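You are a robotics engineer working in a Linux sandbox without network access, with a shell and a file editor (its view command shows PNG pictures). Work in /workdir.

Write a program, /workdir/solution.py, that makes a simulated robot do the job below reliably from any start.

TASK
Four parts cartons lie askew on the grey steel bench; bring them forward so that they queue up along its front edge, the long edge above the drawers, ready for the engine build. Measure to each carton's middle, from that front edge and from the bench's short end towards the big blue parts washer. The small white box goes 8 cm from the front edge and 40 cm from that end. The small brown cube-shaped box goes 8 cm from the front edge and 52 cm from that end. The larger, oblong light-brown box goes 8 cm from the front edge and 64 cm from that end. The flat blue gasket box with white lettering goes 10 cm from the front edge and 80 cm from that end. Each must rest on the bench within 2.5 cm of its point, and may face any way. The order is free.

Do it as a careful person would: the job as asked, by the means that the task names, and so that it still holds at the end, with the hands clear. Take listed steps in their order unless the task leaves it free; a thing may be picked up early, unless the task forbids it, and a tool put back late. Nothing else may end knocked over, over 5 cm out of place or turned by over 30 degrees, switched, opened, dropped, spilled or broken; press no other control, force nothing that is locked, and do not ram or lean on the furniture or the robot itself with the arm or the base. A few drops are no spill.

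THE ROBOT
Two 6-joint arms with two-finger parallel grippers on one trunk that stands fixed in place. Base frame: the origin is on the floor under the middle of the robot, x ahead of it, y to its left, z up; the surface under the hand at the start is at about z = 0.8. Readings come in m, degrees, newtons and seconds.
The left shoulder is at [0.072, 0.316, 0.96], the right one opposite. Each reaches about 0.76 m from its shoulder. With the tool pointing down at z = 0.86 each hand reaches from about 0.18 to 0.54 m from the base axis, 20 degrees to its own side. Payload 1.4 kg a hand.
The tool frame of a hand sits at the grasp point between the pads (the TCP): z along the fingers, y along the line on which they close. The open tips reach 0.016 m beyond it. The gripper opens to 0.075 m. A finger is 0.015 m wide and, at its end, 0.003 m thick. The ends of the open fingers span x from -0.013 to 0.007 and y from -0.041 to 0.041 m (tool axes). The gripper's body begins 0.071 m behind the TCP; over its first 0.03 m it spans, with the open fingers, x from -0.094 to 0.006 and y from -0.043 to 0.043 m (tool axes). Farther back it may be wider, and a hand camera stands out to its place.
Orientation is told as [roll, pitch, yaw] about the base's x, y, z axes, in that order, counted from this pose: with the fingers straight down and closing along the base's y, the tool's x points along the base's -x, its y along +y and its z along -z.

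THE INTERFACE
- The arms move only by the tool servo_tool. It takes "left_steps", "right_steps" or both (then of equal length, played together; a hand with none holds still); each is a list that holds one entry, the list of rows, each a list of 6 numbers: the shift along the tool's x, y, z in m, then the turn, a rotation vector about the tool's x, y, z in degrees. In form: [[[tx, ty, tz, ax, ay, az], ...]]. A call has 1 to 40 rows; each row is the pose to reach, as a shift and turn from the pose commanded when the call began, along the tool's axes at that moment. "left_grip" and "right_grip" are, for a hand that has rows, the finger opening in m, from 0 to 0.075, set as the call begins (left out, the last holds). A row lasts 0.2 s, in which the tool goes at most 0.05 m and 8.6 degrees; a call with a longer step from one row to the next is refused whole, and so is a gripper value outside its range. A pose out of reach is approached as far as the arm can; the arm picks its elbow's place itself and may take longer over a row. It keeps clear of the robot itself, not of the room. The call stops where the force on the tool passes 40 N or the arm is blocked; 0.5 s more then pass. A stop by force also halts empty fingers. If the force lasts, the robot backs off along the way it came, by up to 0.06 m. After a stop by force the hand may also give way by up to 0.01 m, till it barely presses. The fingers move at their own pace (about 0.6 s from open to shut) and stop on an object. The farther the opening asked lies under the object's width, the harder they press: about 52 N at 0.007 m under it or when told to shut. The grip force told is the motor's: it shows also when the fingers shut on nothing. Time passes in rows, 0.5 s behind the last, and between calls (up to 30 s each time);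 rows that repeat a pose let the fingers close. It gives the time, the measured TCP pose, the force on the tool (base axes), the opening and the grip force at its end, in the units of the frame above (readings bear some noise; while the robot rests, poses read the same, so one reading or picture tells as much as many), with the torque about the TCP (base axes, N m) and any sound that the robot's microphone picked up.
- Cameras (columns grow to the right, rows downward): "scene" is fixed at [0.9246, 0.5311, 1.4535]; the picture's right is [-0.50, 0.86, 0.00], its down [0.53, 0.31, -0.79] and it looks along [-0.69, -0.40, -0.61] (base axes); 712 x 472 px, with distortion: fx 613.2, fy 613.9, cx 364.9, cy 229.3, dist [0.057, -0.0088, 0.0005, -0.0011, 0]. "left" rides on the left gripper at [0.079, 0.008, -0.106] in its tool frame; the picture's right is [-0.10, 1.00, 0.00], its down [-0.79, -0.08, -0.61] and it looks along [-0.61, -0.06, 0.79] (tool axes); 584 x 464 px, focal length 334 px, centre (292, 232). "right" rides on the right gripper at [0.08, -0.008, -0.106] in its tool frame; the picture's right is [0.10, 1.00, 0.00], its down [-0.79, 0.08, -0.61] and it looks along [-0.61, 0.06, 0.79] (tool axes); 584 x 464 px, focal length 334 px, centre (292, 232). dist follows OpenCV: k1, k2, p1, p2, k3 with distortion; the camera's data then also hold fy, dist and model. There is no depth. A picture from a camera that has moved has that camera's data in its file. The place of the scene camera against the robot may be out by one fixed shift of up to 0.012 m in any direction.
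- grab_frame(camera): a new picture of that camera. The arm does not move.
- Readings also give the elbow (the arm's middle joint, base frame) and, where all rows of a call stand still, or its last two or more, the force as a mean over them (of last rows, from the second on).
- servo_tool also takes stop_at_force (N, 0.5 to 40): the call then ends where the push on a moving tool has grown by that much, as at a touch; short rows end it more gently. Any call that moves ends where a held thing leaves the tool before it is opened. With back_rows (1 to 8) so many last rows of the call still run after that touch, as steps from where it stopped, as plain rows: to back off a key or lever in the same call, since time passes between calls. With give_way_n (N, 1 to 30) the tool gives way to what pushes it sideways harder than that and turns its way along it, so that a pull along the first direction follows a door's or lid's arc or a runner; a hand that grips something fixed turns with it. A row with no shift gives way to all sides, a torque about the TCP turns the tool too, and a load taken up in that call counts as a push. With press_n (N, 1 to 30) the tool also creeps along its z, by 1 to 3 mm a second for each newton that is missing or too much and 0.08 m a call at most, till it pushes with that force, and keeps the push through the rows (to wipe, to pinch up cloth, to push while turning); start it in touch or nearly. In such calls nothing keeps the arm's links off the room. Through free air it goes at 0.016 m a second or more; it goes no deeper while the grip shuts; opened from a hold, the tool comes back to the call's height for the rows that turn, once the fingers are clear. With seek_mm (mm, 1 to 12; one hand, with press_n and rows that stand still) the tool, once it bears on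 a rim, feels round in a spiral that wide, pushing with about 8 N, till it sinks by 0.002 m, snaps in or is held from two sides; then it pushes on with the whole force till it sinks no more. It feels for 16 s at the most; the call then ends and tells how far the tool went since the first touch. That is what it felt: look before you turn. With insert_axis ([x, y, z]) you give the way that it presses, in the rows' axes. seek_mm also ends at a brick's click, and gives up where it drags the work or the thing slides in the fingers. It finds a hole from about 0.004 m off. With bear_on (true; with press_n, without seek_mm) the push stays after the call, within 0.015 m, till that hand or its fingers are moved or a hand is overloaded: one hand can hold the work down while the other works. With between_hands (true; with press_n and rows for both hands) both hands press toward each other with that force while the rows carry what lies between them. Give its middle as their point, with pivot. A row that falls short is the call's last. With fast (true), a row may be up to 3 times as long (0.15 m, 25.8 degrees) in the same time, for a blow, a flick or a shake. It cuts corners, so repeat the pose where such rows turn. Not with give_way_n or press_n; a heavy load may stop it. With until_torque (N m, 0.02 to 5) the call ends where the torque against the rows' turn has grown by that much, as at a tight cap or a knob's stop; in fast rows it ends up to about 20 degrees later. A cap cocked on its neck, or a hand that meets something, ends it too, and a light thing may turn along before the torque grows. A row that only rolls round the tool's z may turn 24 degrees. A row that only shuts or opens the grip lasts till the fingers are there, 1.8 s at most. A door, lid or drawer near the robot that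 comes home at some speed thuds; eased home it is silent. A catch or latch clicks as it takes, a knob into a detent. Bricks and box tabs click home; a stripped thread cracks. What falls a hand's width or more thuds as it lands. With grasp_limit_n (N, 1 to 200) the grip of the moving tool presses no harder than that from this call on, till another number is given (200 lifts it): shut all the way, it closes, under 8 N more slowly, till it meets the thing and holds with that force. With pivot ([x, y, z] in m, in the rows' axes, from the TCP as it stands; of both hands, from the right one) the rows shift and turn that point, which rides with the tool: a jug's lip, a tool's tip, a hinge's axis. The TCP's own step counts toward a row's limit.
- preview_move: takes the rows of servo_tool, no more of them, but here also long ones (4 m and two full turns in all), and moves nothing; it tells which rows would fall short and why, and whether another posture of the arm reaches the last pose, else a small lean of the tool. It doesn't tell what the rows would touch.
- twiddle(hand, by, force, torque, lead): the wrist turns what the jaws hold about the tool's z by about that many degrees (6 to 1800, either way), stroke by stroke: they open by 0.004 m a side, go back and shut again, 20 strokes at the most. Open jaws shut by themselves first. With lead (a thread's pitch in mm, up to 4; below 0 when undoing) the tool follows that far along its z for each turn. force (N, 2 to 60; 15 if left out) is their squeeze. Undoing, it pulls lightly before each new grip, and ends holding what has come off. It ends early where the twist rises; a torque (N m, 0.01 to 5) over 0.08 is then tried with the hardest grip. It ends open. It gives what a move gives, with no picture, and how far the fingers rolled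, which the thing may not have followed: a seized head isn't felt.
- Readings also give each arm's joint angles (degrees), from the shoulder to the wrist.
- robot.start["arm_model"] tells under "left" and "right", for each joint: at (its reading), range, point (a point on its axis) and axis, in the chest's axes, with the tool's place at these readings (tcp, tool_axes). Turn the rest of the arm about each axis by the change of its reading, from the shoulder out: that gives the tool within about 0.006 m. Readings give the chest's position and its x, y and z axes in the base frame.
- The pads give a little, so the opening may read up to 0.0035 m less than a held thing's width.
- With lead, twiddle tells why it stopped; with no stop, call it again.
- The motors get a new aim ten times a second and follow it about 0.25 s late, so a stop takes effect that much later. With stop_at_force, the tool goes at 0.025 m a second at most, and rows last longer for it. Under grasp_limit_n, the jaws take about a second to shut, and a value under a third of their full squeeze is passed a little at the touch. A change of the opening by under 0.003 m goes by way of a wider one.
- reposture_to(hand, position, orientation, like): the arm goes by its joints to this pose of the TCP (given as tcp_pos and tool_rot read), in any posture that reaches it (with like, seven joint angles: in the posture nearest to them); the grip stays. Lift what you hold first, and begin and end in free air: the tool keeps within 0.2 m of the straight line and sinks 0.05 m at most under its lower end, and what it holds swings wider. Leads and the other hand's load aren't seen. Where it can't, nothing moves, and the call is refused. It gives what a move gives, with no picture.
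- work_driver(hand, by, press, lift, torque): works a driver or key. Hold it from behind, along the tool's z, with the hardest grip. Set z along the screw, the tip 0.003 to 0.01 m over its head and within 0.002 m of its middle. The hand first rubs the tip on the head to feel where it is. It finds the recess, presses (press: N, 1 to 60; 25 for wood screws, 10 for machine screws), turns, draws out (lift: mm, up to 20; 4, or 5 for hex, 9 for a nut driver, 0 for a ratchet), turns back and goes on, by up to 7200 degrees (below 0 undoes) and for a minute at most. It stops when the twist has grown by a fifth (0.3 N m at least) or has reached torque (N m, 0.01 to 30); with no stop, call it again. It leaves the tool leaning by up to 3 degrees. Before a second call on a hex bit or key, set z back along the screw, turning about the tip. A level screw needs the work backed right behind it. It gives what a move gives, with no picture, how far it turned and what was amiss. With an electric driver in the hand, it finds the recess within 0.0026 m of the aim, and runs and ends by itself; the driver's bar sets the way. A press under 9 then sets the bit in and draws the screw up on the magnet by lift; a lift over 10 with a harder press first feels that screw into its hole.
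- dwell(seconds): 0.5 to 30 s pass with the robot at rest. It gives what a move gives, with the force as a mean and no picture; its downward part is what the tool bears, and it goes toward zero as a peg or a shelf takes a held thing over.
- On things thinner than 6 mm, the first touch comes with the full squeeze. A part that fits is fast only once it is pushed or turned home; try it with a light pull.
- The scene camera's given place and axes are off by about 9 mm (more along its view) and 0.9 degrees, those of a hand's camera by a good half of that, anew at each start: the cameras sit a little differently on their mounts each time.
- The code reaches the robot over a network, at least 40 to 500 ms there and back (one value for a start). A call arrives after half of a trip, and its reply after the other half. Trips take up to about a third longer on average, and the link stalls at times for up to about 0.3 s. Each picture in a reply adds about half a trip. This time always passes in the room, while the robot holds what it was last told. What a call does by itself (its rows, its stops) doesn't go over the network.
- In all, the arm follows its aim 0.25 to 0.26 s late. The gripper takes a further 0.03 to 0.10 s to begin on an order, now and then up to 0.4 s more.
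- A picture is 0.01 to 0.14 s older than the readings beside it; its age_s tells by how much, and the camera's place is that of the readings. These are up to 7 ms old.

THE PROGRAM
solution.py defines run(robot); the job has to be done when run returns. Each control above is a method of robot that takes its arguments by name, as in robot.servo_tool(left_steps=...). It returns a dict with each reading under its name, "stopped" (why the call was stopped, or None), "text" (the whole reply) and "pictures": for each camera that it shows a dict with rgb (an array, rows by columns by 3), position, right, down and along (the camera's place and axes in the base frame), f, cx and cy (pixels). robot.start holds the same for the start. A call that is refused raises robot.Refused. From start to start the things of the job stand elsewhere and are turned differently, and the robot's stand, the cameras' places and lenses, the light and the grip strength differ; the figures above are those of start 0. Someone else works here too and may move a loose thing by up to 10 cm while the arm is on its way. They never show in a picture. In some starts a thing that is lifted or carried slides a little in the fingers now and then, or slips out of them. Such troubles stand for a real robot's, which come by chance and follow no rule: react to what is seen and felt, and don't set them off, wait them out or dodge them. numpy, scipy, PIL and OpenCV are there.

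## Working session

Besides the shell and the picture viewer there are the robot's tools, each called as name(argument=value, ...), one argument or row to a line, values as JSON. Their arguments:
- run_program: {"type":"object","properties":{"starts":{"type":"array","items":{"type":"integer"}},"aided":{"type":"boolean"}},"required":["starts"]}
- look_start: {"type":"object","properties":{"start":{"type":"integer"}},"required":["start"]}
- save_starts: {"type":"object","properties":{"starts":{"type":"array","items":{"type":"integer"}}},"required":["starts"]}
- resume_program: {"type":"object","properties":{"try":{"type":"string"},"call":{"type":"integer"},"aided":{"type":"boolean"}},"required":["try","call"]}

Start 0 reads:
clock: 0.0
left_tcp_pos: [0.1889, 0.5245, 1.01]
left_tool_rot: [0.7, 0.2, 0.1]
left_contact_force: [-0.4, -0.4, 0.3]
left_moment: [0.0, -0.03, 0.0]
left_grip_width: 0.0749
left_gripper_force: 0.0
left_joint angles: [-52.1, 2.4, 0.0, 95.4, 81.8, 90.6, -52.0]
left_elbow: [0.0798, 0.3221, 1.2261]
right_tcp_pos: [0.2706, -0.0274, 1.0115]
right_tool_rot: [0.3, 0.1, 0.2]
right_contact_force: [-0.5, -0.2, -0.4]
right_moment: [0.01, 0.0, -0.02]
right_grip_width: 0.0749
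right_gripper_force: 0.1
right_joint angles: [46.8, 23.5, 0.0, 68.9, 87.5, 89.7, 46.6]
right_elbow: [0.1464, -0.2138, 1.205]
chest position: [-0.0, -0.0, 0.9601]
chest axes: [[1.0, -0.0002, 0.0], [0.0002, 1.0, 0.0], [0.0, 0.0, 1.0]]
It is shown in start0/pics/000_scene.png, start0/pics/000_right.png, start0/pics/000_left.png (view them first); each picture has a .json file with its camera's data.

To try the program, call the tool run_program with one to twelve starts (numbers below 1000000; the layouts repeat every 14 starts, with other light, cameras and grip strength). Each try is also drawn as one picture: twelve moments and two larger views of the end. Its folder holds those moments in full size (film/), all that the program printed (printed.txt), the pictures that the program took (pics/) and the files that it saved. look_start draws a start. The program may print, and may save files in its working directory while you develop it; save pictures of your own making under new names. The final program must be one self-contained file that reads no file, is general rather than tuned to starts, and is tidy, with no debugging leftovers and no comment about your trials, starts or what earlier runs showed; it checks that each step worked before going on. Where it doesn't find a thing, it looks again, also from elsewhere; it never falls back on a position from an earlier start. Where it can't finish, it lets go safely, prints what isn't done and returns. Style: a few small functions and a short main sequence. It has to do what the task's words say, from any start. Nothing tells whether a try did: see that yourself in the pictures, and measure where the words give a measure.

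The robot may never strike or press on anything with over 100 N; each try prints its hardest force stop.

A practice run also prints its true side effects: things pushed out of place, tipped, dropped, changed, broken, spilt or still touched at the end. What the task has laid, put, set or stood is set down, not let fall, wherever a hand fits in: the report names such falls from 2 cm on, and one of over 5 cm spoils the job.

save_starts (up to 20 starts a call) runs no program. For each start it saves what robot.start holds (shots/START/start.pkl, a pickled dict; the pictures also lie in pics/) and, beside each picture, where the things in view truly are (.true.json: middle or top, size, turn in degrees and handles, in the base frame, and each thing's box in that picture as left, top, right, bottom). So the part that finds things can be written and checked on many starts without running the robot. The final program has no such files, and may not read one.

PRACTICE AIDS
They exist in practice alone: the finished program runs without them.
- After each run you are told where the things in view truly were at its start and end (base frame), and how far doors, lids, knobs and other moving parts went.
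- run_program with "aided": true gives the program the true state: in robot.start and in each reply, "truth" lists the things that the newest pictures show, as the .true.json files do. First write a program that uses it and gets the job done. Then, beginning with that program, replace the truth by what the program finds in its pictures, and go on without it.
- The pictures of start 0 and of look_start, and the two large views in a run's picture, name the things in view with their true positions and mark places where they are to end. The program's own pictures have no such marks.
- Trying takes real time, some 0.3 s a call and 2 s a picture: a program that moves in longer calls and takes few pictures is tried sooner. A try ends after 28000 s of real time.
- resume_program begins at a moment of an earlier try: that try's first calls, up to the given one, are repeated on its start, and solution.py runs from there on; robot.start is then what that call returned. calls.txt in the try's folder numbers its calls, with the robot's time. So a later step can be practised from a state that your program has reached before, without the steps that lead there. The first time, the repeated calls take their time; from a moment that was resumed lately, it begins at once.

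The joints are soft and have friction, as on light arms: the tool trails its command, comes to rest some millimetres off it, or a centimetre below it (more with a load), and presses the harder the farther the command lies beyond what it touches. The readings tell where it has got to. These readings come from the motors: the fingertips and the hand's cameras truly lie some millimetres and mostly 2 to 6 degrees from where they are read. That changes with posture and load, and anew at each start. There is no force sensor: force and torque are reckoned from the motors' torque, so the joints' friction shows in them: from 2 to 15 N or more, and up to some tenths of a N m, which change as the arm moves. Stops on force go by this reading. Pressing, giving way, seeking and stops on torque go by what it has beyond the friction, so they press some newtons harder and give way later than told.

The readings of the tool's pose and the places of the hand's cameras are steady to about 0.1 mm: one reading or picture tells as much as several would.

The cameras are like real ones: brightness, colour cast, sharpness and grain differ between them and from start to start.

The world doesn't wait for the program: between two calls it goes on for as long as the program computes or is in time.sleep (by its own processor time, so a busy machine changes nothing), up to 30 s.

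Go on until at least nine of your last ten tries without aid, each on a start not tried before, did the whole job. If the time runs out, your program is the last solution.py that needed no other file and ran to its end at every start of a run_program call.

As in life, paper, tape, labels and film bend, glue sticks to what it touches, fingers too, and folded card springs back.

```bash
cd /workdir; ls -laR . | head -50; cat start0/pics/*.json; nproc; python3 -V; pip list 2>/dev/null
```

```text
.:
total 16
drwxr-xr-x  4 agent agent 4096 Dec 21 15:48 .
drwxr-xr-x 22 root  root  4096 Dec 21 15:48 ..
drwxr-xr-x  2 agent agent 4096 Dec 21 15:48 pics
drwxr-xr-x  3 agent agent 4096 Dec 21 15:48 start0

./pics:
total 8
drwxr-xr-x 2 agent agent 4096 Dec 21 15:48 .
drwxr-xr-x 4 agent agent 4096 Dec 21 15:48 ..

./start0:
total 12
drwxr-xr-x 3 agent agent 4096 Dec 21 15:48 .
drwxr-xr-x 4 agent agent 4096 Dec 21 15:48 ..
drwxr-xr-x 2 agent agent 4096 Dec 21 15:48 pics

./start0/pics:
total 1032
drwxr-xr-x 2 agent agent   4096 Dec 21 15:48 .
drwxr-xr-x 3 agent agent   4096 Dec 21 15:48 ..
-rw-r--r-- 1 agent agent    197 Jan  1  1970 000_left.json
-rw-r--r-- 1 agent agent 292858 Jan  1  1970 000_left.png
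-rw-r--r-- 1 agent agent    198 Jan  1  1970 000_right.json
-rw-r--r-- 1 agent agent 320970 Jan  1  1970 000_right.png
-rw-r--r-- 1 agent agent    275 Jan  1  1970 000_scene.json
-rw-r--r-- 1 agent agent 414640 Jan  1  1970 000_scene.png
{"position": [0.11, 0.5303, 1.1165], "right": [0.0962, 0.9953, 0.0127], "down": [0.7885, -0.0839, 0.6094], "along": [0.6076, -0.0486, -0.7928], "f": 334.3, "cx": 292.0, "cy": 232.0, "age_s": 0.025}{"position": [0.1929, -0.0357, 1.1171], "right": [-0.1004, 0.9949, 0.0054], "down": [0.7874, 0.0762, 0.6118], "along": [0.6082, 0.0657, -0.791], "f": 334.3, "cx": 292.0, "cy": 232.0, "age_s": 0.023}{"position": [0.9246, 0.5311, 1.4535], "right": [-0.5026, 0.8645, 0.0], "down": [0.5255, 0.3055, -0.794], "along": [-0.6865, -0.3991, -0.6079], "f": 613.2, "cx": 364.9, "cy": 229.3, "fy": 613.9, "dist": [0.057, -0.0088, 0.0005, -0.0011, 0], "model": "radial", "age_s": 0.024}2
Python 3.13.15
```

View /workdir/start0/pics/000_scene.png

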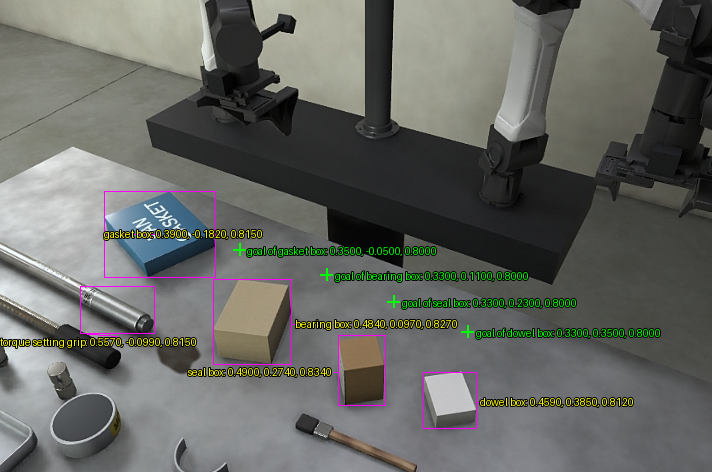

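View /workdir/start0/pics/000_right.png

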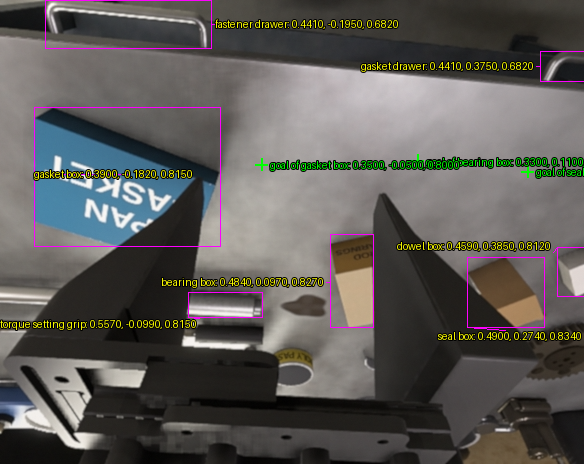

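View /workdir/start0/pics/000_left.png

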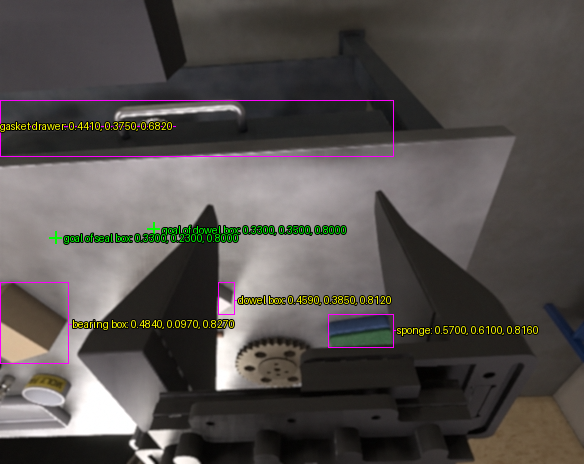

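save_starts(
  starts=[0,1,2,3,4,5,6,7,8,9,10,11,12,13,14,15,16,17,18,19],
)

```text
shots/0: start.pkl, pics/000_scene.true.json, pics/000_right.true.json, pics/000_left.true.json
shots/1: start.pkl, pics/000_scene.true.json, pics/000_right.true.json, pics/000_left.true.json
shots/2: start.pkl, pics/000_scene.true.json, pics/000_right.true.json, pics/000_left.true.json
shots/3: start.pkl, pics/000_scene.true.json, pics/000_right.true.json, pics/000_left.true.json
shots/4: start.pkl, pics/000_scene.true.json, pics/000_right.true.json, pics/000_left.true.json
shots/5: start.pkl, pics/000_scene.true.json, pics/000_right.true.json, pics/000_left.true.json
shots/6: start.pkl, pics/000_scene.true.json, pics/000_right.true.json, pics/000_left.true.json
shots/7: start.pkl, pics/000_scene.true.json, pics/000_right.true.json, pics/000_left.true.json
shots/8: start.pkl, pics/000_scene.true.json, pics/000_right.true.json, pics/000_left.true.json
shots/9: start.pkl, pics/000_scene.true.json, pics/000_right.true.json, pics/000_left.true.json
shots/10: start.pkl, pics/000_scene.true.json, pics/000_right.true.json, pics/000_left.true.json
shots/11: start.pkl, pics/000_scene.true.json, pics/000_right.true.json, pics/000_left.true.json
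shots/12: start.pkl, pics/000_scene.true.json, pics/000_right.true.json, pics/000_left.true.json
shots/13: start.pkl, pics/000_scene.true.json, pics/000_right.true.json, pics/000_left.true.json
shots/14: start.pkl, pics/000_scene.true.json, pics/000_right.true.json, pics/000_left.true.json
shots/15: start.pkl, pics/000_scene.true.json, pics/000_right.true.json, pics/000_left.true.json
shots/16: start.pkl, pics/000_scene.true.json, pics/000_right.true.json, pics/000_left.true.json
shots/17: start.pkl, pics/000_scene.true.json, pics/000_right.true.json, pics/000_left.true.json
shots/18: start.pkl, pics/000_scene.true.json, pics/000_right.true.json, pics/000_left.true.json
shots/19: start.pkl, pics/000_scene.true.json, pics/000_right.true.json, pics/000_left.true.json
```

look_start(
  start=1,
)

```text
clock: 0.0
left_tcp_pos: [0.2513, 0.4716, 1.0077]
left_tool_rot: [0.6, 0.0, 0.2]
left_contact_force: [-0.1, 0.2, -0.5]
left_moment: [-0.01, 0.01, 0.01]
left_grip_width: 0.0748
left_gripper_force: 0.2
left_joint angles: [-35.9, 4.1, 0.0, 94.0, 81.5, 90.5, -35.6]
left_elbow: [0.0898, 0.3227, 1.2214]
right_tcp_pos: [0.2621, -0.0729, 1.012]
right_tool_rot: [0.5, 0.1, 0.2]
right_contact_force: [0.2, -0.1, -0.2]
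right_moment: [-0.03, 0.02, -0.02]
right_grip_width: 0.0751
right_gripper_force: 0.0
right_joint angles: [42.6, 14.1, 0.0, 81.5, 84.2, 89.6, 42.3]
right_elbow: [0.1224, -0.2393, 1.2148]
chest position: [-0.0, -0.0001, 0.96]
chest axes: [[1.0, -0.0002, 0.0], [0.0002, 1.0, 0.0], [0.0, 0.0, 1.0]]
pictures: runs/002_start1/pics/000_scene.png, runs/002_start1/pics/000_right.png, runs/002_start1/pics/000_left.png
```

```bash
cd /workdir; ls shots/0 shots/0/pics; cat shots/0/pics/*.true.json; python3 -c "
import pickle
d=pickle.load(open('shots/0/start.pkl','rb'))
for k,v in d.items():
    if k=='pictures':
        for c,p in v.items(): print(c,{a:(b if a!='rgb' else b.shape) for a,b in p.items()})
    else: print(k,repr(v))
import numpy,scipy,cv2,PIL
print(numpy.__version__,scipy.__version__,cv2.__version__)
"
```

```text
shots/0:
pics
start.pkl

shots/0/pics:
000_left.json
000_left.png
000_left.true.json
000_right.json
000_right.png
000_right.true.json
000_scene.json
000_scene.png
000_scene.true.json
{"time_s": 0.0, "things": [{"name": "dowel box", "centre": [0.459, 0.385, 0.812], "size": [0.05, 0.06, 0.025], "yaw": 130.0, "tilt": 0, "foot_top_z": [0.8, 0.825], "box": [218, 282, 234, 314]}, {"name": "assembly bench", "top": [0.61, 0.09, 0.8], "size": [1.26, 0.66], "yaw": -90.0}, {"name": "seal box", "centre": [0.49, 0.274, 0.834], "size": [0.05, 0.05, 0.067], "yaw": 130.0, "tilt": 0, "foot_top_z": [0.8, 0.867]}, {"name": "bearing box", "centre": [0.484, 0.097, 0.827], "size": [0.075, 0.1, 0.055], "yaw": -70.0, "tilt": 0, "foot_top_z": [0.8, 0.855], "box": [0, 282, 68, 363]}, {"name": "gasket box", "centre": [0.39, -0.182, 0.815], "size": [0.16, 0.12, 0.03], "yaw": -110.0, "tilt": 0, "foot_top_z": [0.8, 0.83]}, {"name": "torque setting grip", "centre": [0.557, -0.099, 0.815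], "handles": [[0.557, -0.09, 0.815]], "moves": "turns", "axis": [-0.02, -1.0, 0.0], "pivot": [0.556, -0.16, 0.815], "now": 200.0, "shut_open": [0.0, 300.0]}, {"name": "fastener drawer", "centre": [0.441, -0.195, 0.682], "handles": [[0.237, -0.195, 0.69]], "moves": "slides", "axis": [-1.0, 0.0, 0.0], "now": 0.0, "shut_open": [0.0, 0.36]}, {"name": "sponge", "centre": [0.57, 0.61, 0.816], "corners": [[0.607, 0.571, 0.803], [0.592, 0.659, 0.803], [0.533, 0.649, 0.803], [0.548, 0.561, 0.817]], "top_z": 0.832, "box": [328, 314, 393, 347]}, {"name": "gasket drawer", "centre": [0.441, 0.375, 0.682], "handles": [[0.237, 0.375, 0.69]], "moves": "slides", "axis": [-1.0, 0.0, 0.0], "now": 0.0, "shut_open": [0.0, 0.36], "box": [0, 100, 393, 156]}]}{"time_s": 0.0, "things": [{"name": "dowel box", "centre": [0.459, 0.385, 0.812], "size": [0.05, 0.06, 0.025], "yaw": 130.0, "tilt": 0, "foot_top_z": [0.8, 0.825], "box": [557, 247, 584, 296]}, {"name": "assembly bench", "top": [0.61, 0.09, 0.8], "size": [1.26, 0.66], "yaw": -90.0}, {"name": "seal box", "centre": [0.49, 0.274, 0.834], "size": [0.05, 0.05, 0.067], "yaw": 130.0, "tilt": 0, "foot_top_z": [0.8, 0.867], "box": [467, 257, 544, 327]}, {"name": "bearing box", "centre": [0.484, 0.097, 0.827], "size": [0.075, 0.1, 0.055], "yaw": -70.0, "tilt": 0, "foot_top_z": [0.8, 0.855], "box": [330, 234, 373, 327]}, {"name": "gasket box", "centre": [0.39, -0.182, 0.815], "size": [0.16, 0.12, 0.03], "yaw": -110.0, "tilt": 0, "foot_top_z": [0.8, 0.83], "box": [34, 107, 220, 246]}, {"name": "torque setting grip", "centre": [0.557, -0.099, 0.815], "handles": [[0.557, -0.09, 0.815]], "moves": "turns", "axis": [-0.02, -1.0, 0.0], "pivot": [0.556, -0.16, 0.815], "now": 200.0, "shut_open": [0.0, 300.0], "box": [188, 292, 262, 317]}, {"name": "fastener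 drawer", "centre": [0.441, -0.195, 0.682], "handles": [[0.237, -0.195, 0.69]], "moves": "slides", "axis": [-1.0, 0.0, 0.0], "now": 0.0, "shut_open": [0.0, 0.36], "box": [45, 0, 211, 48]}, {"name": "sponge", "centre": [0.57, 0.61, 0.816], "corners": [[0.607, 0.571, 0.803], [0.592, 0.659, 0.803], [0.533, 0.649, 0.803], [0.548, 0.561, 0.817]], "top_z": 0.832}, {"name": "gasket drawer", "centre": [0.441, 0.375, 0.682], "handles": [[0.237, 0.375, 0.69]], "moves": "slides", "axis": [-1.0, 0.0, 0.0], "now": 0.0, "shut_open": [0.0, 0.36], "box": [540, 51, 584, 81]}]}{"time_s": 0.0, "things": [{"name": "dowel box", "centre": [0.459, 0.385, 0.812], "size": [0.05, 0.06, 0.025], "yaw": 130.0, "tilt": 0, "foot_top_z": [0.8, 0.825], "box": [423, 372, 476, 428]}, {"name": "assembly bench", "top": [0.61, 0.09, 0.8], "size": [1.26, 0.66], "yaw": -90.0}, {"name": "seal box", "centre": [0.49, 0.274, 0.834], "size": [0.05, 0.05, 0.067], "yaw": 130.0, "tilt": 0, "foot_top_z": [0.8, 0.867], "box": [338, 335, 385, 405]}, {"name": "bearing box", "centre": [0.484, 0.097, 0.827], "size": [0.075, 0.1, 0.055], "yaw": -70.0, "tilt": 0, "foot_top_z": [0.8, 0.855], "box": [213, 279, 291, 364]}, {"name": "gasket box", "centre": [0.39, -0.182, 0.815], "size": [0.16, 0.12, 0.03], "yaw": -110.0, "tilt": 0, "foot_top_z": [0.8, 0.83], "box": [104, 191, 215, 277]}, {"name": "torque setting grip", "centre": [0.557, -0.099, 0.815], "handles": [[0.557, -0.09, 0.815]], "moves": "turns", "axis": [-0.02, -1.0, 0.0], "pivot": [0.556, -0.16, 0.815], "now": 200.0, "shut_open": [0.0, 300.0], "box": [80, 286, 154, 333]}, {"name": "fastener drawer", "centre": [0.441, -0.195, 0.682], "handles": [[0.237, -0.195, 0.69]], "moves": "slides", "axis": [-1.0, 0.0, 0.0], "now": 0.0, "shut_open": [0.0, 0.36]}, {"name": "sponge",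 "centre": [0.57, 0.61, 0.816], "corners": [[0.607, 0.571, 0.803], [0.592, 0.659, 0.803], [0.533, 0.649, 0.803], [0.548, 0.561, 0.817]], "top_z": 0.832}, {"name": "gasket drawer", "centre": [0.441, 0.375, 0.682], "handles": [[0.237, 0.375, 0.69]], "moves": "slides", "axis": [-1.0, 0.0, 0.0], "now": 0.0, "shut_open": [0.0, 0.36]}]}stopped None
text 'clock: 0.0\nleft_tcp_pos: [0.1889, 0.5245, 1.01]\nleft_tool_rot: [0.7, 0.2, 0.1]\nleft_contact_force: [-0.4, -0.4, 0.3]\nleft_moment: [0.0, -0.03, 0.0]\nleft_grip_width: 0.0749\nleft_gripper_force: 0.0\nleft_joint angles: [-52.1, 2.4, 0.0, 95.4, 81.8, 90.6, -52.0]\nleft_elbow: [0.0798, 0.3221, 1.2261]\nright_tcp_pos: [0.2706, -0.0274, 1.0115]\nright_tool_rot: [0.3, 0.1, 0.2]\nright_contact_force: [-0.5, -0.2, -0.4]\nright_moment: [0.01, 0.0, -0.02]\nright_grip_width: 0.0749\nright_gripper_force: 0.1\nright_joint angles: [46.8, 23.5, 0.0, 68.9, 87.5, 89.7, 46.6]\nright_elbow: [0.1464, -0.2138, 1.205]\nchest position: [-0.0, -0.0, 0.9601]\nchest axes: [[1.0, -0.0002, 0.0], [0.0002, 1.0, 0.0], [0.0, 0.0, 1.0]]'
clock 0.0
left_tcp_pos [0.1889, 0.5245, 1.01]
left_tool_rot [0.7, 0.2, 0.1]
left_contact_force [-0.4, -0.4, 0.3]
left_moment [0.0, -0.03, 0.0]
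left_grip_width 0.0749
left_gripper_force 0.0
left_joint angles [-52.1, 2.4, 0.0, 95.4, 81.8, 90.6, -52.0]
left_elbow [0.0798, 0.3221, 1.2261]
right_tcp_pos [0.2706, -0.0274, 1.0115]
right_tool_rot [0.3, 0.1, 0.2]
right_contact_force [-0.5, -0.2, -0.4]
right_moment [0.01, 0.0, -0.02]
right_grip_width 0.0749
right_gripper_force 0.1
right_joint angles [46.8, 23.5, 0.0, 68.9, 87.5, 89.7, 46.6]
right_elbow [0.1464, -0.2138, 1.205]
chest position [-0.0, -0.0, 0.9601]
chest axes [[1.0, -0.0002, 0.0], [0.0002, 1.0, 0.0], [0.0, 0.0, 1.0]]
scene {'position': array([0.9246, 0.5311, 1.4535]), 'right': array([-0.5026,  0.8645,  0.    ]), 'down': array([ 0.5255,  0.3055, -0.794 ]), 'along': array([-0.6865, -0.3991, -0.6079]), 'f': 613.2, 'cx': 364.9, 'cy': 229.3, 'fy': 613.9, 'dist': array([ 0.057 , -0.0088,  0.0005, -0.0011,  0.    ]), 'model': 'radial', 'age_s': 0.024, 'rgb': (472, 712, 3)}
right {'position': array([ 0.1929, -0.0357,  1.1171]), 'right': array([-0.1004,  0.9949,  0.0054]), 'down': array([0.7874, 0.0762, 0.6118]), 'along': array([ 0.6082,  0.0657, -0.791 ]), 'f': 334.3, 'cx': 292.0, 'cy': 232.0, 'age_s': 0.023, 'rgb': (464, 584, 3)}
left {'position': array([0.11  , 0.5303, 1.1165]), 'right': array([0.0962, 0.9953, 0.0127]), 'down': array([ 0.7885, -0.0839,  0.6094]), 'along': array([ 0.6076, -0.0486, -0.7928]), 'f': 334.3, 'cx': 292.0, 'cy': 232.0, 'age_s': 0.025, 'rgb': (464, 584, 3)}
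arm_model {'left': {'at': [-52.07, 2.35, 0.0, 95.41, 81.84, 90.6, -51.99], 'range': [[-148.0, 173.0], [-88.0, 118.0], [0.0, 0.0], [2.0, 175.0], [-88.0, 88.0], [2.0, 178.0], [-118.0, 118.0]], 'point': [[0.06, 0.3, -0.0409], [0.0723, 0.3158, 0.0], [0.0723, 0.3158, 0.0], [0.079, 0.3243, 0.2638], [0.2332, 0.5222, 0.2901], [0.2577, 0.5538, 0.2164], [0.2333, 0.523, 0.1808]], 'axis': [[0.0, 0.0, -1.0], [-0.7888, 0.6147, 0.0], [0.0, 0.0, 0.0], [-0.7888, 0.6147, 0.0], [-0.7888, 0.6147, 0.0], [0.6147, 0.7888, 0.0069], [0.0041, -0.0119, 0.9999]], 'slides': [False, False, False, False, False, False, False], 'tcp': [0.1888, 0.5245, 0.05], 'tool_axes': [[-1.0, -0.0015, 0.004], [-0.0014, 0.9999, 0.0119], [-0.0041, 0.0119, -0.9999]]}, 'right': {'at': [46.83, 23.53, 0.0, 68.88, 87.51, 89.72, 46.63], 'range': [[-148.0, 173.0], [-88.0, 118.0], [0.0, 0.0], [2.0, 175.0], [-88.0, 88.0], [2.0, 178.0], [-118.0, 118.0]], 'point': [[0.06, -0.3, -0.0409], [0.0737, -0.2854, 0.0], [0.0737, -0.2854, 0.0], [0.1458, -0.2085, 0.2421], [0.315, -0.0282, 0.2917], [0.3421, 0.0007, 0.2178], [0.315, -0.028, 0.1824]], 'axis': [[0.0, 0.0, 1.0], [-0.7293, 0.6842, 0.0], [0.0, 0.0, 0.0], [-0.7293, 0.6842, 0.0], [-0.7293, 0.6842, 0.0], [-0.6842, -0.7293, -0.0015], [-0.0025, 0.0044, -1.0]], 'slides': [False, False, False, False, False, False, False], 'tcp': [0.2707, -0.0276, 0.0515], 'tool_axes': [[-1.0, -0.0034, 0.0025], [-0.0034, 1.0, 0.0044], [-0.0025, 0.0044, -1.0]]}}
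2.3.5 1.16.1 4.12.0
```

```bash
cd /workdir; cat > mont.py <<'E'
import sys,cv2,numpy as np
def mont(ims,cols,scale=1.0):
    h=max(i.shape[0] for i in ims); w=max(i.shape[1] for i in ims)
    rows=(len(ims)+cols-1)//cols
    M=np.zeros((rows*h,cols*w,3),np.uint8)
    for k,i in enumerate(ims):
        M[k//cols*h:k//cols*h+i.shape[0],k%cols*w:k%cols*w+i.shape[1]]=i
    return cv2.resize(M,None,fx=scale,fy=scale,interpolation=cv2.INTER_AREA)
if __name__=='__main__':
    out,cols,scale=sys.argv[1],int(sys.argv[2]),float(sys.argv[3])
    ims=[]
    for f in sys.argv[4:]:
        i=cv2.imread(f); cv2.putText(i,f[-36:],(5,15),0,0.5,(0,255,255),1); ims.append(i)
    cv2.imwrite(out,mont(ims,cols,scale))
E
mkdir -p v; python3 mont.py v/a.png 4 0.7 $(for i in $(seq 0 15); do echo shots/$i/pics/000_scene.png; done)
```

```text
(no output)
```

View /workdir/v/a.png

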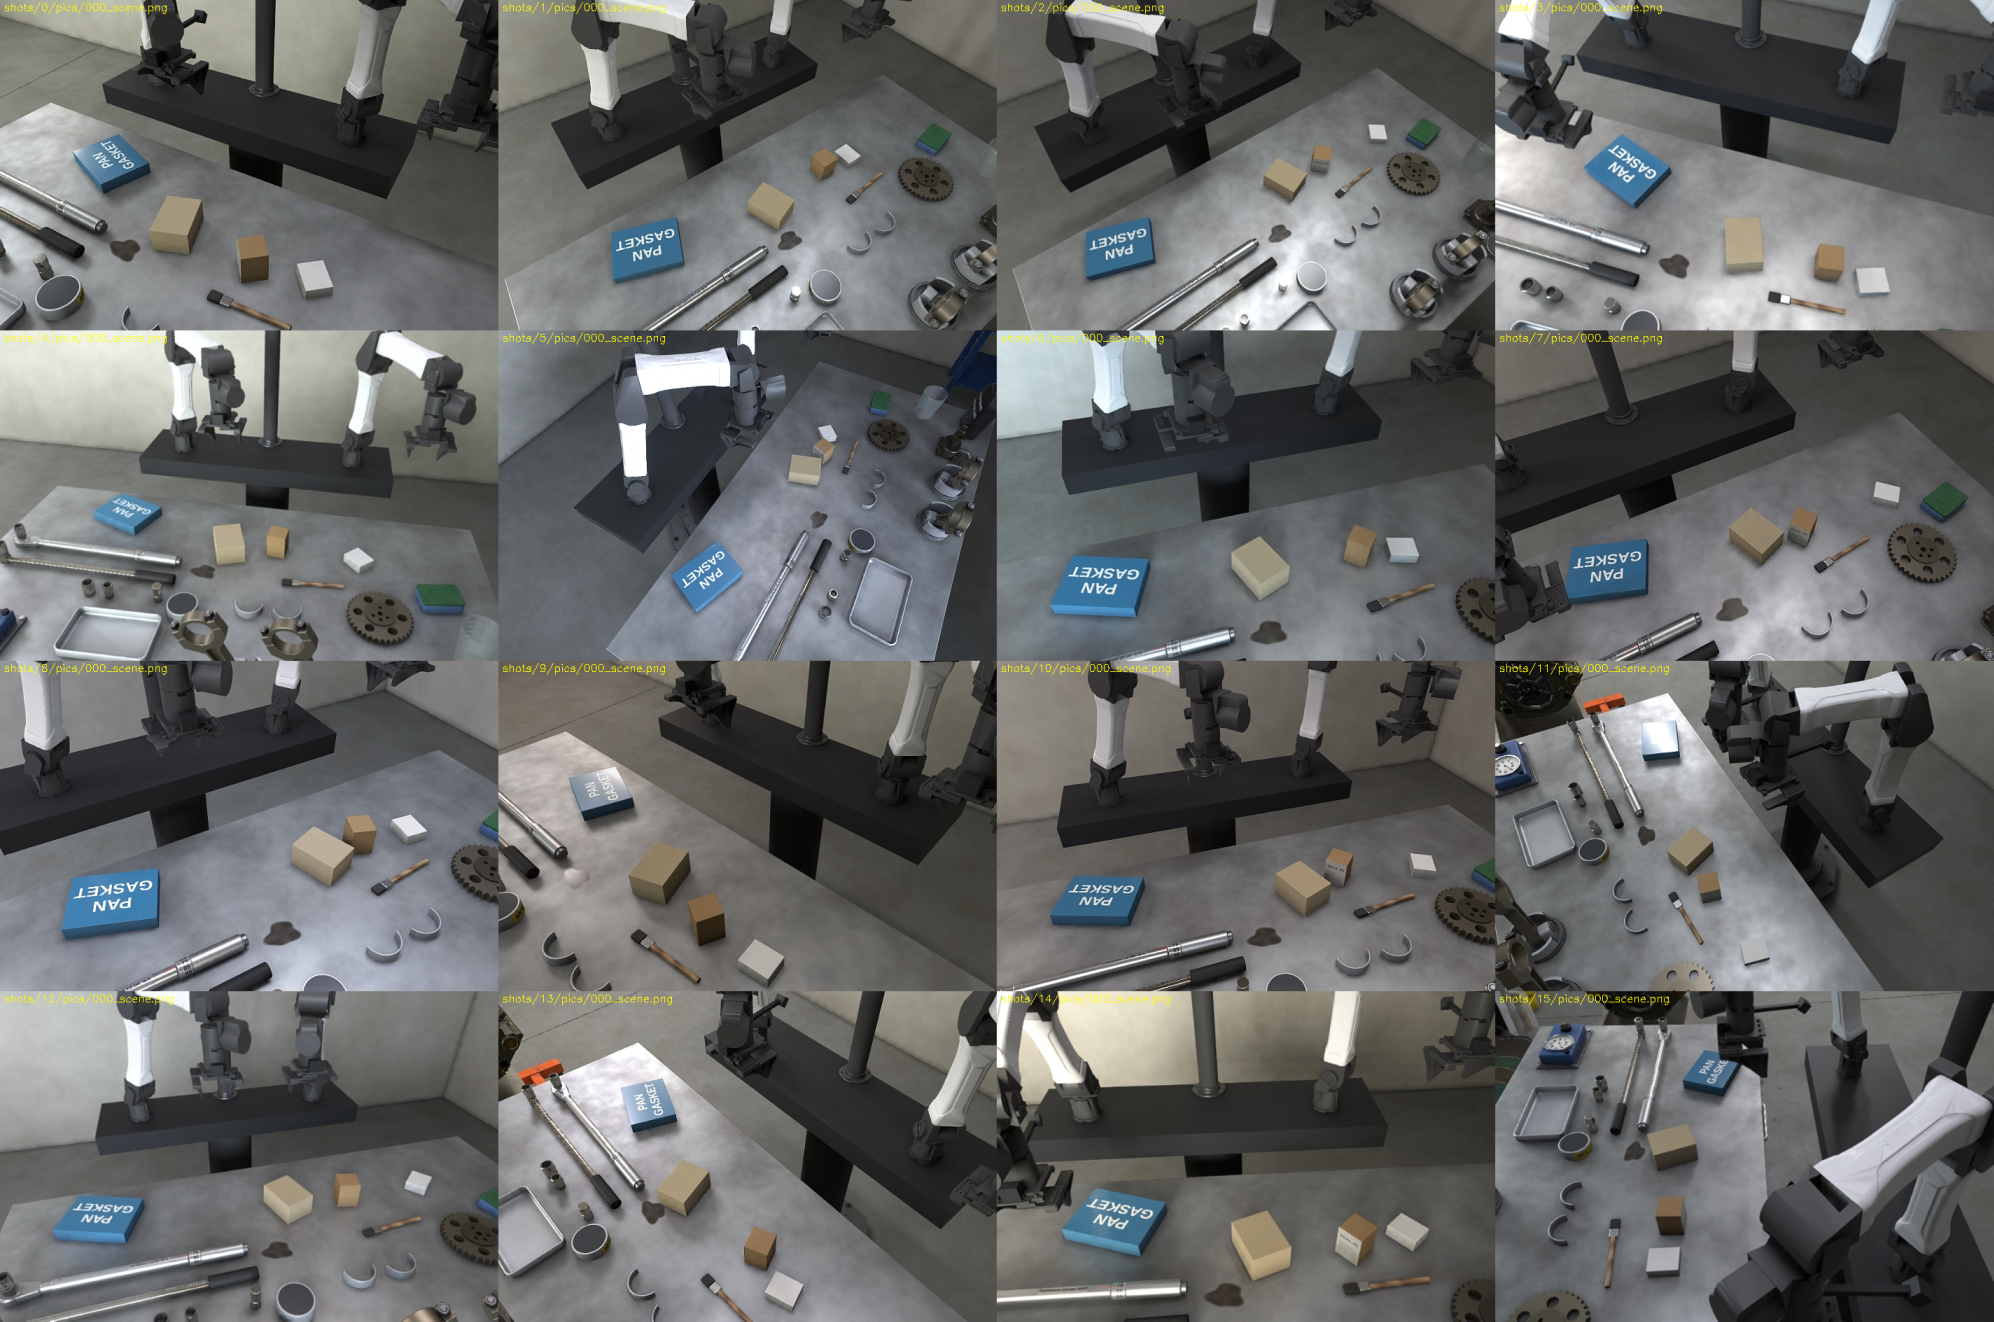

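```bash
cd /workdir; cat > tr.py <<'E'
import json,pickle,sys
def truth(s):
    T={}
    for c in ['scene','left','right']:
        for t in json.load(open(f'/workdir/shots/{s}/pics/000_{c}.true.json'))['things']: T.setdefault(t['name'],t)
    return T
def start(s): return pickle.load(open(f'/workdir/shots/{s}/start.pkl','rb'))
if __name__=='__main__':
  for s in range(20):
    T=truth(s); d=start(s)
    print(s,'bench',T['assembly bench']['top'],T['assembly bench']['size'],T['assembly bench']['yaw'], 'L',d['left_tcp_pos'],'R',d['right_tcp_pos'],d['chest position'], 'cam',d['pictures']['scene']['position'],d['pictures']['scene']['rgb'].shape,d['pictures']['scene']['f'],d['pictures']['left']['rgb'].shape,d['pictures']['left']['f'])
    print('    ',[(n.split()[0],T[n]['centre'],T[n]['yaw']) for n in ['dowel box','seal box','bearing box','gasket box'] if n in T])
    print('    ',[(T[n]['size']) for n in ['dowel box','seal box','bearing box','gasket box'] if n in T], [n for n in T if 'box' not in n and 'drawer' not in n and 'bench' not in n])
E
python3 tr.py
```

```text
0 bench [0.61, 0.09, 0.8] [1.26, 0.66] -90.0 L [0.1889, 0.5245, 1.01] R [0.2706, -0.0274, 1.0115] [-0.0, -0.0, 0.9601] cam [0.9246 0.5311 1.4535] (472, 712, 3) 613.2 (464, 584, 3) 334.3
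     [('dowel', [0.459, 0.385, 0.812], 130.0), ('seal', [0.49, 0.274, 0.834], 130.0), ('bearing', [0.484, 0.097, 0.827], -70.0), ('gasket', [0.39, -0.182, 0.815], -110.0)]
     [[0.05, 0.06, 0.025], [0.05, 0.05, 0.067], [0.075, 0.1, 0.055], [0.16, 0.12, 0.03]] ['torque setting grip', 'sponge']
1 bench [0.66, -0.01, 0.8] [1.26, 0.66] -90.0 L [0.2513, 0.4716, 1.0077] R [0.2621, -0.0729, 1.012] [-0.0, -0.0001, 0.96] cam [ 0.8867 -0.3859  1.6421] (472, 712, 3) 494.9 (464, 584, 3) 334.3
     [('dowel', [0.511, 0.245, 0.812], 91.0), ('seal', [0.503, 0.151, 0.834], -2.0), ('bearing', [0.522, -0.056, 0.827], -70.0), ('gasket', [0.436, -0.373, 0.815], -110.0)]
     [[0.05, 0.06, 0.025], [0.05, 0.05, 0.067], [0.075, 0.1, 0.055], [0.16, 0.12, 0.03]] ['torque setting grip', 'sponge']
2 bench [0.66, 0.04, 0.8] [1.26, 0.66] -90.0 L [0.2216, 0.507, 1.0311] R [0.2644, -0.0716, 1.0115] [-0.0001, 0.0, 0.9599] cam [ 0.8953 -0.2995  1.6858] (472, 712, 3) 502.5 (464, 584, 3) 334.3
     [('dowel', [0.534, 0.444, 0.812], -129.0), ('seal', [0.515, 0.218, 0.834], 133.0), ('bearing', [0.505, 0.088, 0.827], -70.0), ('gasket', [0.415, -0.381, 0.815], -110.0)]
     [[0.05, 0.06, 0.025], [0.05, 0.05, 0.067], [0.075, 0.1, 0.055], [0.16, 0.12, 0.03]] ['torque setting grip']
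3 bench [0.66, 0.09, 0.8] [1.26, 0.66] -90.0 L [0.1875, 0.5259, 1.0098] R [0.3978, -0.302, 0.8845] [0.0, -0.0001, 0.9602] cam [0.8663 0.2624 1.6876] (472, 712, 3) 604.6 (464, 584, 3) 334.3
     [('dowel', [0.539, 0.431, 0.812], -161.0), ('seal', [0.533, 0.338, 0.834], 8.0), ('bearing', [0.544, 0.158, 0.827], -70.0), ('gasket', [0.438, -0.161, 0.815], -110.0)]
     [[0.05, 0.06, 0.025], [0.05, 0.05, 0.067], [0.075, 0.1, 0.055], [0.16, 0.12, 0.03]] ['torque wrench', 'socket', 'breaker bar', 'torque setting grip', 'new valve lifter']
4 bench [0.66, -0.01, 0.8] [1.26, 0.66] -90.0 L [0.2499, 0.4803, 1.0093] R [0.2561, -0.0976, 1.0105] [0.0001, -0.0, 0.9601] cam [1.4532 0.2185 1.6146] (472, 712, 3) 640.6 (464, 584, 3) 334.3
     [('dowel', [0.515, 0.325, 0.812], 133.0), ('seal', [0.505, 0.107, 0.834], 83.0), ('bearing', [0.529, -0.024, 0.827], -70.0), ('gasket', [0.428, -0.361, 0.815], -110.0)]
     [[0.05, 0.06, 0.025], [0.05, 0.05, 0.067], [0.075, 0.1, 0.055], [0.16, 0.12, 0.03]] ['sponge', 'torque setting grip']
5 bench [0.61, -0.01, 0.8] [1.26, 0.66] -90.0 L [0.2446, 0.4839, 1.0099] R [0.2668, -0.0597, 1.0111] [-0.0001, 0.0, 0.9601] cam [ 0.6133 -0.5487  1.6844] (472, 712, 3) 439.1 (464, 584, 3) 334.3
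     [('dowel', [0.454, 0.261, 0.812], 46.0), ('seal', [0.477, 0.16, 0.834], 74.0), ('bearing', [0.455, 0.063, 0.827], -70.0), ('gasket', [0.372, -0.393, 0.815], -110.0)]
     [[0.05, 0.06, 0.025], [0.05, 0.05, 0.067], [0.075, 0.1, 0.055], [0.16, 0.12, 0.03]] ['torque setting grip', 'sponge', 'paste brush']
6 bench [0.71, -0.01, 0.8] [1.26, 0.66] -90.0 L [0.2496, 0.4743, 1.0292] R [0.3061, -0.1345, 1.0119] [0.0, -0.0003, 0.9601] cam [ 1.0743 -0.2291  1.5635] (472, 712, 3) 640.6 (464, 584, 3) 334.3
     [('dowel', [0.567, 0.269, 0.812], 163.0), ('seal', [0.548, 0.175, 0.834], 44.0), ('bearing', [0.537, -0.048, 0.827], -70.0), ('gasket', [0.481, -0.362, 0.815], -110.0)]
     [[0.05, 0.06, 0.025], [0.05, 0.05, 0.067], [0.075, 0.1, 0.055], [0.16, 0.12, 0.03]] ['torque setting grip']
7 bench [0.61, 0.09, 0.8] [1.26, 0.66] -90.0 L [0.1778, 0.5313, 1.0103] R [0.3969, -0.2977, 0.8845] [0.0, 0.0002, 0.96] cam [ 0.8621 -0.0961  1.6292] (472, 712, 3) 580.1 (464, 584, 3) 334.3
     [('dowel', [0.486, 0.502, 0.812], 134.0), ('seal', [0.481, 0.255, 0.834], 127.0), ('bearing', [0.45, 0.151, 0.827], -70.0), ('gasket', [0.372, -0.167, 0.815], -110.0)]
     [[0.05, 0.06, 0.025], [0.05, 0.05, 0.067], [0.075, 0.1, 0.055], [0.16, 0.12, 0.03]] ['torque wrench', 'breaker bar', 'socket', 'torque setting grip', 'new valve lifter', 'sponge']
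8 bench [0.66, 0.04, 0.8] [1.26, 0.66] -90.0 L [0.216, 0.5147, 1.0109] R [0.2664, -0.0537, 1.0118] [0.0001, -0.0001, 0.96] cam [ 1.0142 -0.275   1.4757] (472, 712, 3) 614.2 (464, 584, 3) 334.3
     [('dowel', [0.526, 0.366, 0.812], 82.0), ('seal', [0.506, 0.24, 0.834], -21.0), ('bearing', [0.514, 0.139, 0.827], -70.0), ('gasket', [0.418, -0.263, 0.815], -110.0)]
     [[0.05, 0.06, 0.025], [0.05, 0.05, 0.067], [0.075, 0.1, 0.055], [0.16, 0.12, 0.03]] ['torque setting grip', 'sponge']
9 bench [0.71, -0.01, 0.8] [1.26, 0.66] -90.0 L [0.2374, 0.4963, 1.0098] R [0.2619, -0.0726, 1.0116] [0.0002, 0.0, 0.96] cam [0.9089 0.6337 1.4674] (472, 712, 3) 613.4 (464, 584, 3) 334.3
     [('dowel', [0.574, 0.346, 0.812], -174.0), ('seal', [0.584, 0.227, 0.834], -25.0), ('bearing', [0.562, 0.071, 0.827], -70.0), ('gasket', [0.477, -0.275, 0.815], -110.0)]
     [[0.05, 0.06, 0.025], [0.05, 0.05, 0.067], [0.075, 0.1, 0.055], [0.16, 0.12, 0.03]] []
10 bench [0.66, 0.04, 0.8] [1.26, 0.66] -90.0 L [0.2219, 0.5075, 1.0104] R [0.2676, -0.0515, 1.0117] [0.0, -0.0001, 0.96] cam [ 1.1266 -0.2068  1.4441] (472, 712, 3) 557.9 (464, 584, 3) 334.3
     [('dowel', [0.538, 0.417, 0.812], -118.0), ('seal', [0.505, 0.205, 0.834], 133.0), ('bearing', [0.535, 0.099, 0.827], -70.0), ('gasket', [0.421, -0.334, 0.815], -110.0)]
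     [[0.05, 0.06, 0.025], [0.05, 0.05, 0.067], [0.075, 0.1, 0.055], [0.16, 0.12, 0.03]] ['torque setting grip', 'sponge']
11 bench [0.66, 0.04, 0.8] [1.26, 0.66] -90.0 L [0.285, 0.1726, 1.0115] R [0.2777, -0.0174, 1.0109] [0.0, 0.0001, 0.96] cam [0.6421 0.5727 1.6343] (472, 712, 3) 477.4 (464, 584, 3) 334.3
     [('dowel', [0.513, 0.419, 0.812], -107.0), ('seal', [0.537, 0.233, 0.834], -107.0), ('bearing', [0.532, 0.108, 0.827], -70.0), ('gasket', [0.435, -0.359, 0.815], -110.0)]
     [[0.05, 0.06, 0.025], [0.05, 0.05, 0.067], [0.075, 0.1, 0.055], [0.16, 0.12, 0.03]] ['torque setting grip', 'paste brush']
12 bench [0.71, 0.04, 0.8] [1.26, 0.66] -90.0 L [0.2932, 0.1623, 1.0117] R [0.2614, -0.0756, 1.0119] [-0.0001, 0.0001, 0.9601] cam [ 1.1902 -0.2097  1.4364] (472, 712, 3) 523.4 (464, 584, 3) 334.3
     [('dowel', [0.549, 0.412, 0.812], -139.0), ('seal', [0.553, 0.199, 0.834], -103.0), ('bearing', [0.54, 0.046, 0.827], -70.0), ('gasket', [0.479, -0.397, 0.815], -110.0)]
     [[0.05, 0.06, 0.025], [0.05, 0.05, 0.067], [0.075, 0.1, 0.055], [0.16, 0.12, 0.03]] ['paste brush', 'torque setting grip']
13 bench [0.66, 0.04, 0.8] [1.26, 0.66] -90.0 L [0.2299, 0.4949, 1.0102] R [0.2654, -0.0605, 1.0119] [-0.0001, -0.0001, 0.96] cam [0.8029 0.5362 1.6308] (472, 712, 3) 606.1 (464, 584, 3) 334.3
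     [('dowel', [0.527, 0.315, 0.812], 20.0), ('seal', [0.51, 0.225, 0.834], 115.0), ('bearing', [0.536, -0.009, 0.827], -70.0), ('gasket', [0.443, -0.321, 0.815], -110.0)]
     [[0.05, 0.06, 0.025], [0.05, 0.05, 0.067], [0.075, 0.1, 0.055], [0.16, 0.12, 0.03]] ['torque setting grip', 'sponge']
14 bench [0.61, 0.09, 0.8] [1.26, 0.66] -90.0 L [0.1895, 0.5238, 1.0099] R [0.3971, -0.2974, 0.8846] [0.0001, 0.0001, 0.9599] cam [1.0341 0.0447 1.4543] (472, 712, 3) 640.6 (464, 584, 3) 334.3
     [('dowel', [0.459, 0.385, 0.812], 130.0), ('seal', [0.49, 0.274, 0.834], 130.0), ('bearing', [0.484, 0.097, 0.827], -70.0), ('gasket', [0.39, -0.182, 0.815], -110.0)]
     [[0.05, 0.06, 0.025], [0.05, 0.05, 0.067], [0.075, 0.1, 0.055], [0.16, 0.12, 0.03]] ['torque wrench', 'breaker bar', 'socket', 'torque setting grip', 'new valve lifter', 'sponge']
15 bench [0.66, -0.01, 0.8] [1.26, 0.66] -90.0 L [0.2538, 0.4752, 1.0088] R [0.3073, -0.1309, 1.0115] [-0.0001, 0.0001, 0.9601] cam [0.3517 0.7121 1.5912] (472, 712, 3) 640.6 (464, 584, 3) 334.3
     [('dowel', [0.511, 0.245, 0.812], 91.0), ('seal', [0.503, 0.151, 0.834], -2.0), ('bearing', [0.522, -0.056, 0.827], -70.0), ('gasket', [0.436, -0.373, 0.815], -110.0)]
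     [[0.05, 0.06, 0.025], [0.05, 0.05, 0.067], [0.075, 0.1, 0.055], [0.16, 0.12, 0.03]] ['torque setting grip', 'sponge']
16 bench [0.66, 0.04, 0.8] [1.26, 0.66] -90.0 L [0.2215, 0.5075, 1.0105] R [0.262, -0.0721, 1.0121] [-0.0001, 0.0001, 0.9599] cam [0.6887 0.6873 1.5471] (472, 712, 3) 485.1 (464, 584, 3) 334.3
     [('dowel', [0.534, 0.444, 0.812], -129.0), ('seal', [0.515, 0.218, 0.834], 133.0), ('bearing', [0.505, 0.088, 0.827], -70.0), ('gasket', [0.415, -0.381, 0.815], -110.0)]
     [[0.05, 0.06, 0.025], [0.05, 0.05, 0.067], [0.075, 0.1, 0.055], [0.16, 0.12, 0.03]] ['torque setting grip', 'sponge']
17 bench [0.66, 0.09, 0.8] [1.26, 0.66] -90.0 L [0.1875, 0.5246, 1.0098] R [0.3978, -0.298, 0.8846] [0.0, 0.0, 0.96] cam [0.8956 0.6783 1.4039] (472, 712, 3) 602.7 (464, 584, 3) 334.3
     [('dowel', [0.539, 0.431, 0.812], -161.0), ('seal', [0.533, 0.338, 0.834], 8.0), ('bearing', [0.544, 0.158, 0.827], -70.0), ('gasket', [0.438, -0.161, 0.815], -110.0)]
     [[0.05, 0.06, 0.025], [0.05, 0.05, 0.067], [0.075, 0.1, 0.055], [0.16, 0.12, 0.03]] ['torque wrench', 'socket', 'breaker bar', 'torque setting grip', 'new valve lifter']
18 bench [0.66, -0.01, 0.8] [1.26, 0.66] -90.0 L [0.3065, 0.1291, 1.0114] R [0.3039, -0.1314, 1.0107] [-0.0001, -0.0001, 0.9602] cam [0.5614 0.5542 1.5831] (472, 712, 3) 519.6 (464, 584, 3) 334.3
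     [('dowel', [0.515, 0.325, 0.812], 133.0), ('seal', [0.505, 0.107, 0.834], 83.0), ('bearing', [0.529, -0.024, 0.827], -70.0), ('gasket', [0.428, -0.361, 0.815], -110.0)]
     [[0.05, 0.06, 0.025], [0.05, 0.05, 0.067], [0.075, 0.1, 0.055], [0.16, 0.12, 0.03]] ['torque setting grip', 'paste brush']
19 bench [0.61, -0.01, 0.8] [1.26, 0.66] -90.0 L [0.2415, 0.4818, 1.0104] R [0.263, -0.0749, 1.0113] [0.0, -0.0001, 0.96] cam [ 0.5972 -0.5972  1.6515] (472, 712, 3) 438.0 (464, 584, 3) 334.3
     [('dowel', [0.454, 0.261, 0.812], 46.0), ('seal', [0.477, 0.16, 0.834], 74.0), ('bearing', [0.455, 0.063, 0.827], -70.0), ('gasket', [0.372, -0.393, 0.815], -110.0)]
     [[0.05, 0.06, 0.025], [0.05, 0.05, 0.067], [0.075, 0.1, 0.055], [0.16, 0.12, 0.03]] ['torque setting grip', 'sponge']
```

```bash
cd /workdir; python3 mont.py v/a.png 4 0.8 $(for i in $(seq 1 6); do echo shots/$i/pics/000_left.png shots/$i/pics/000_right.png; done)
```

```text
(no output)
```

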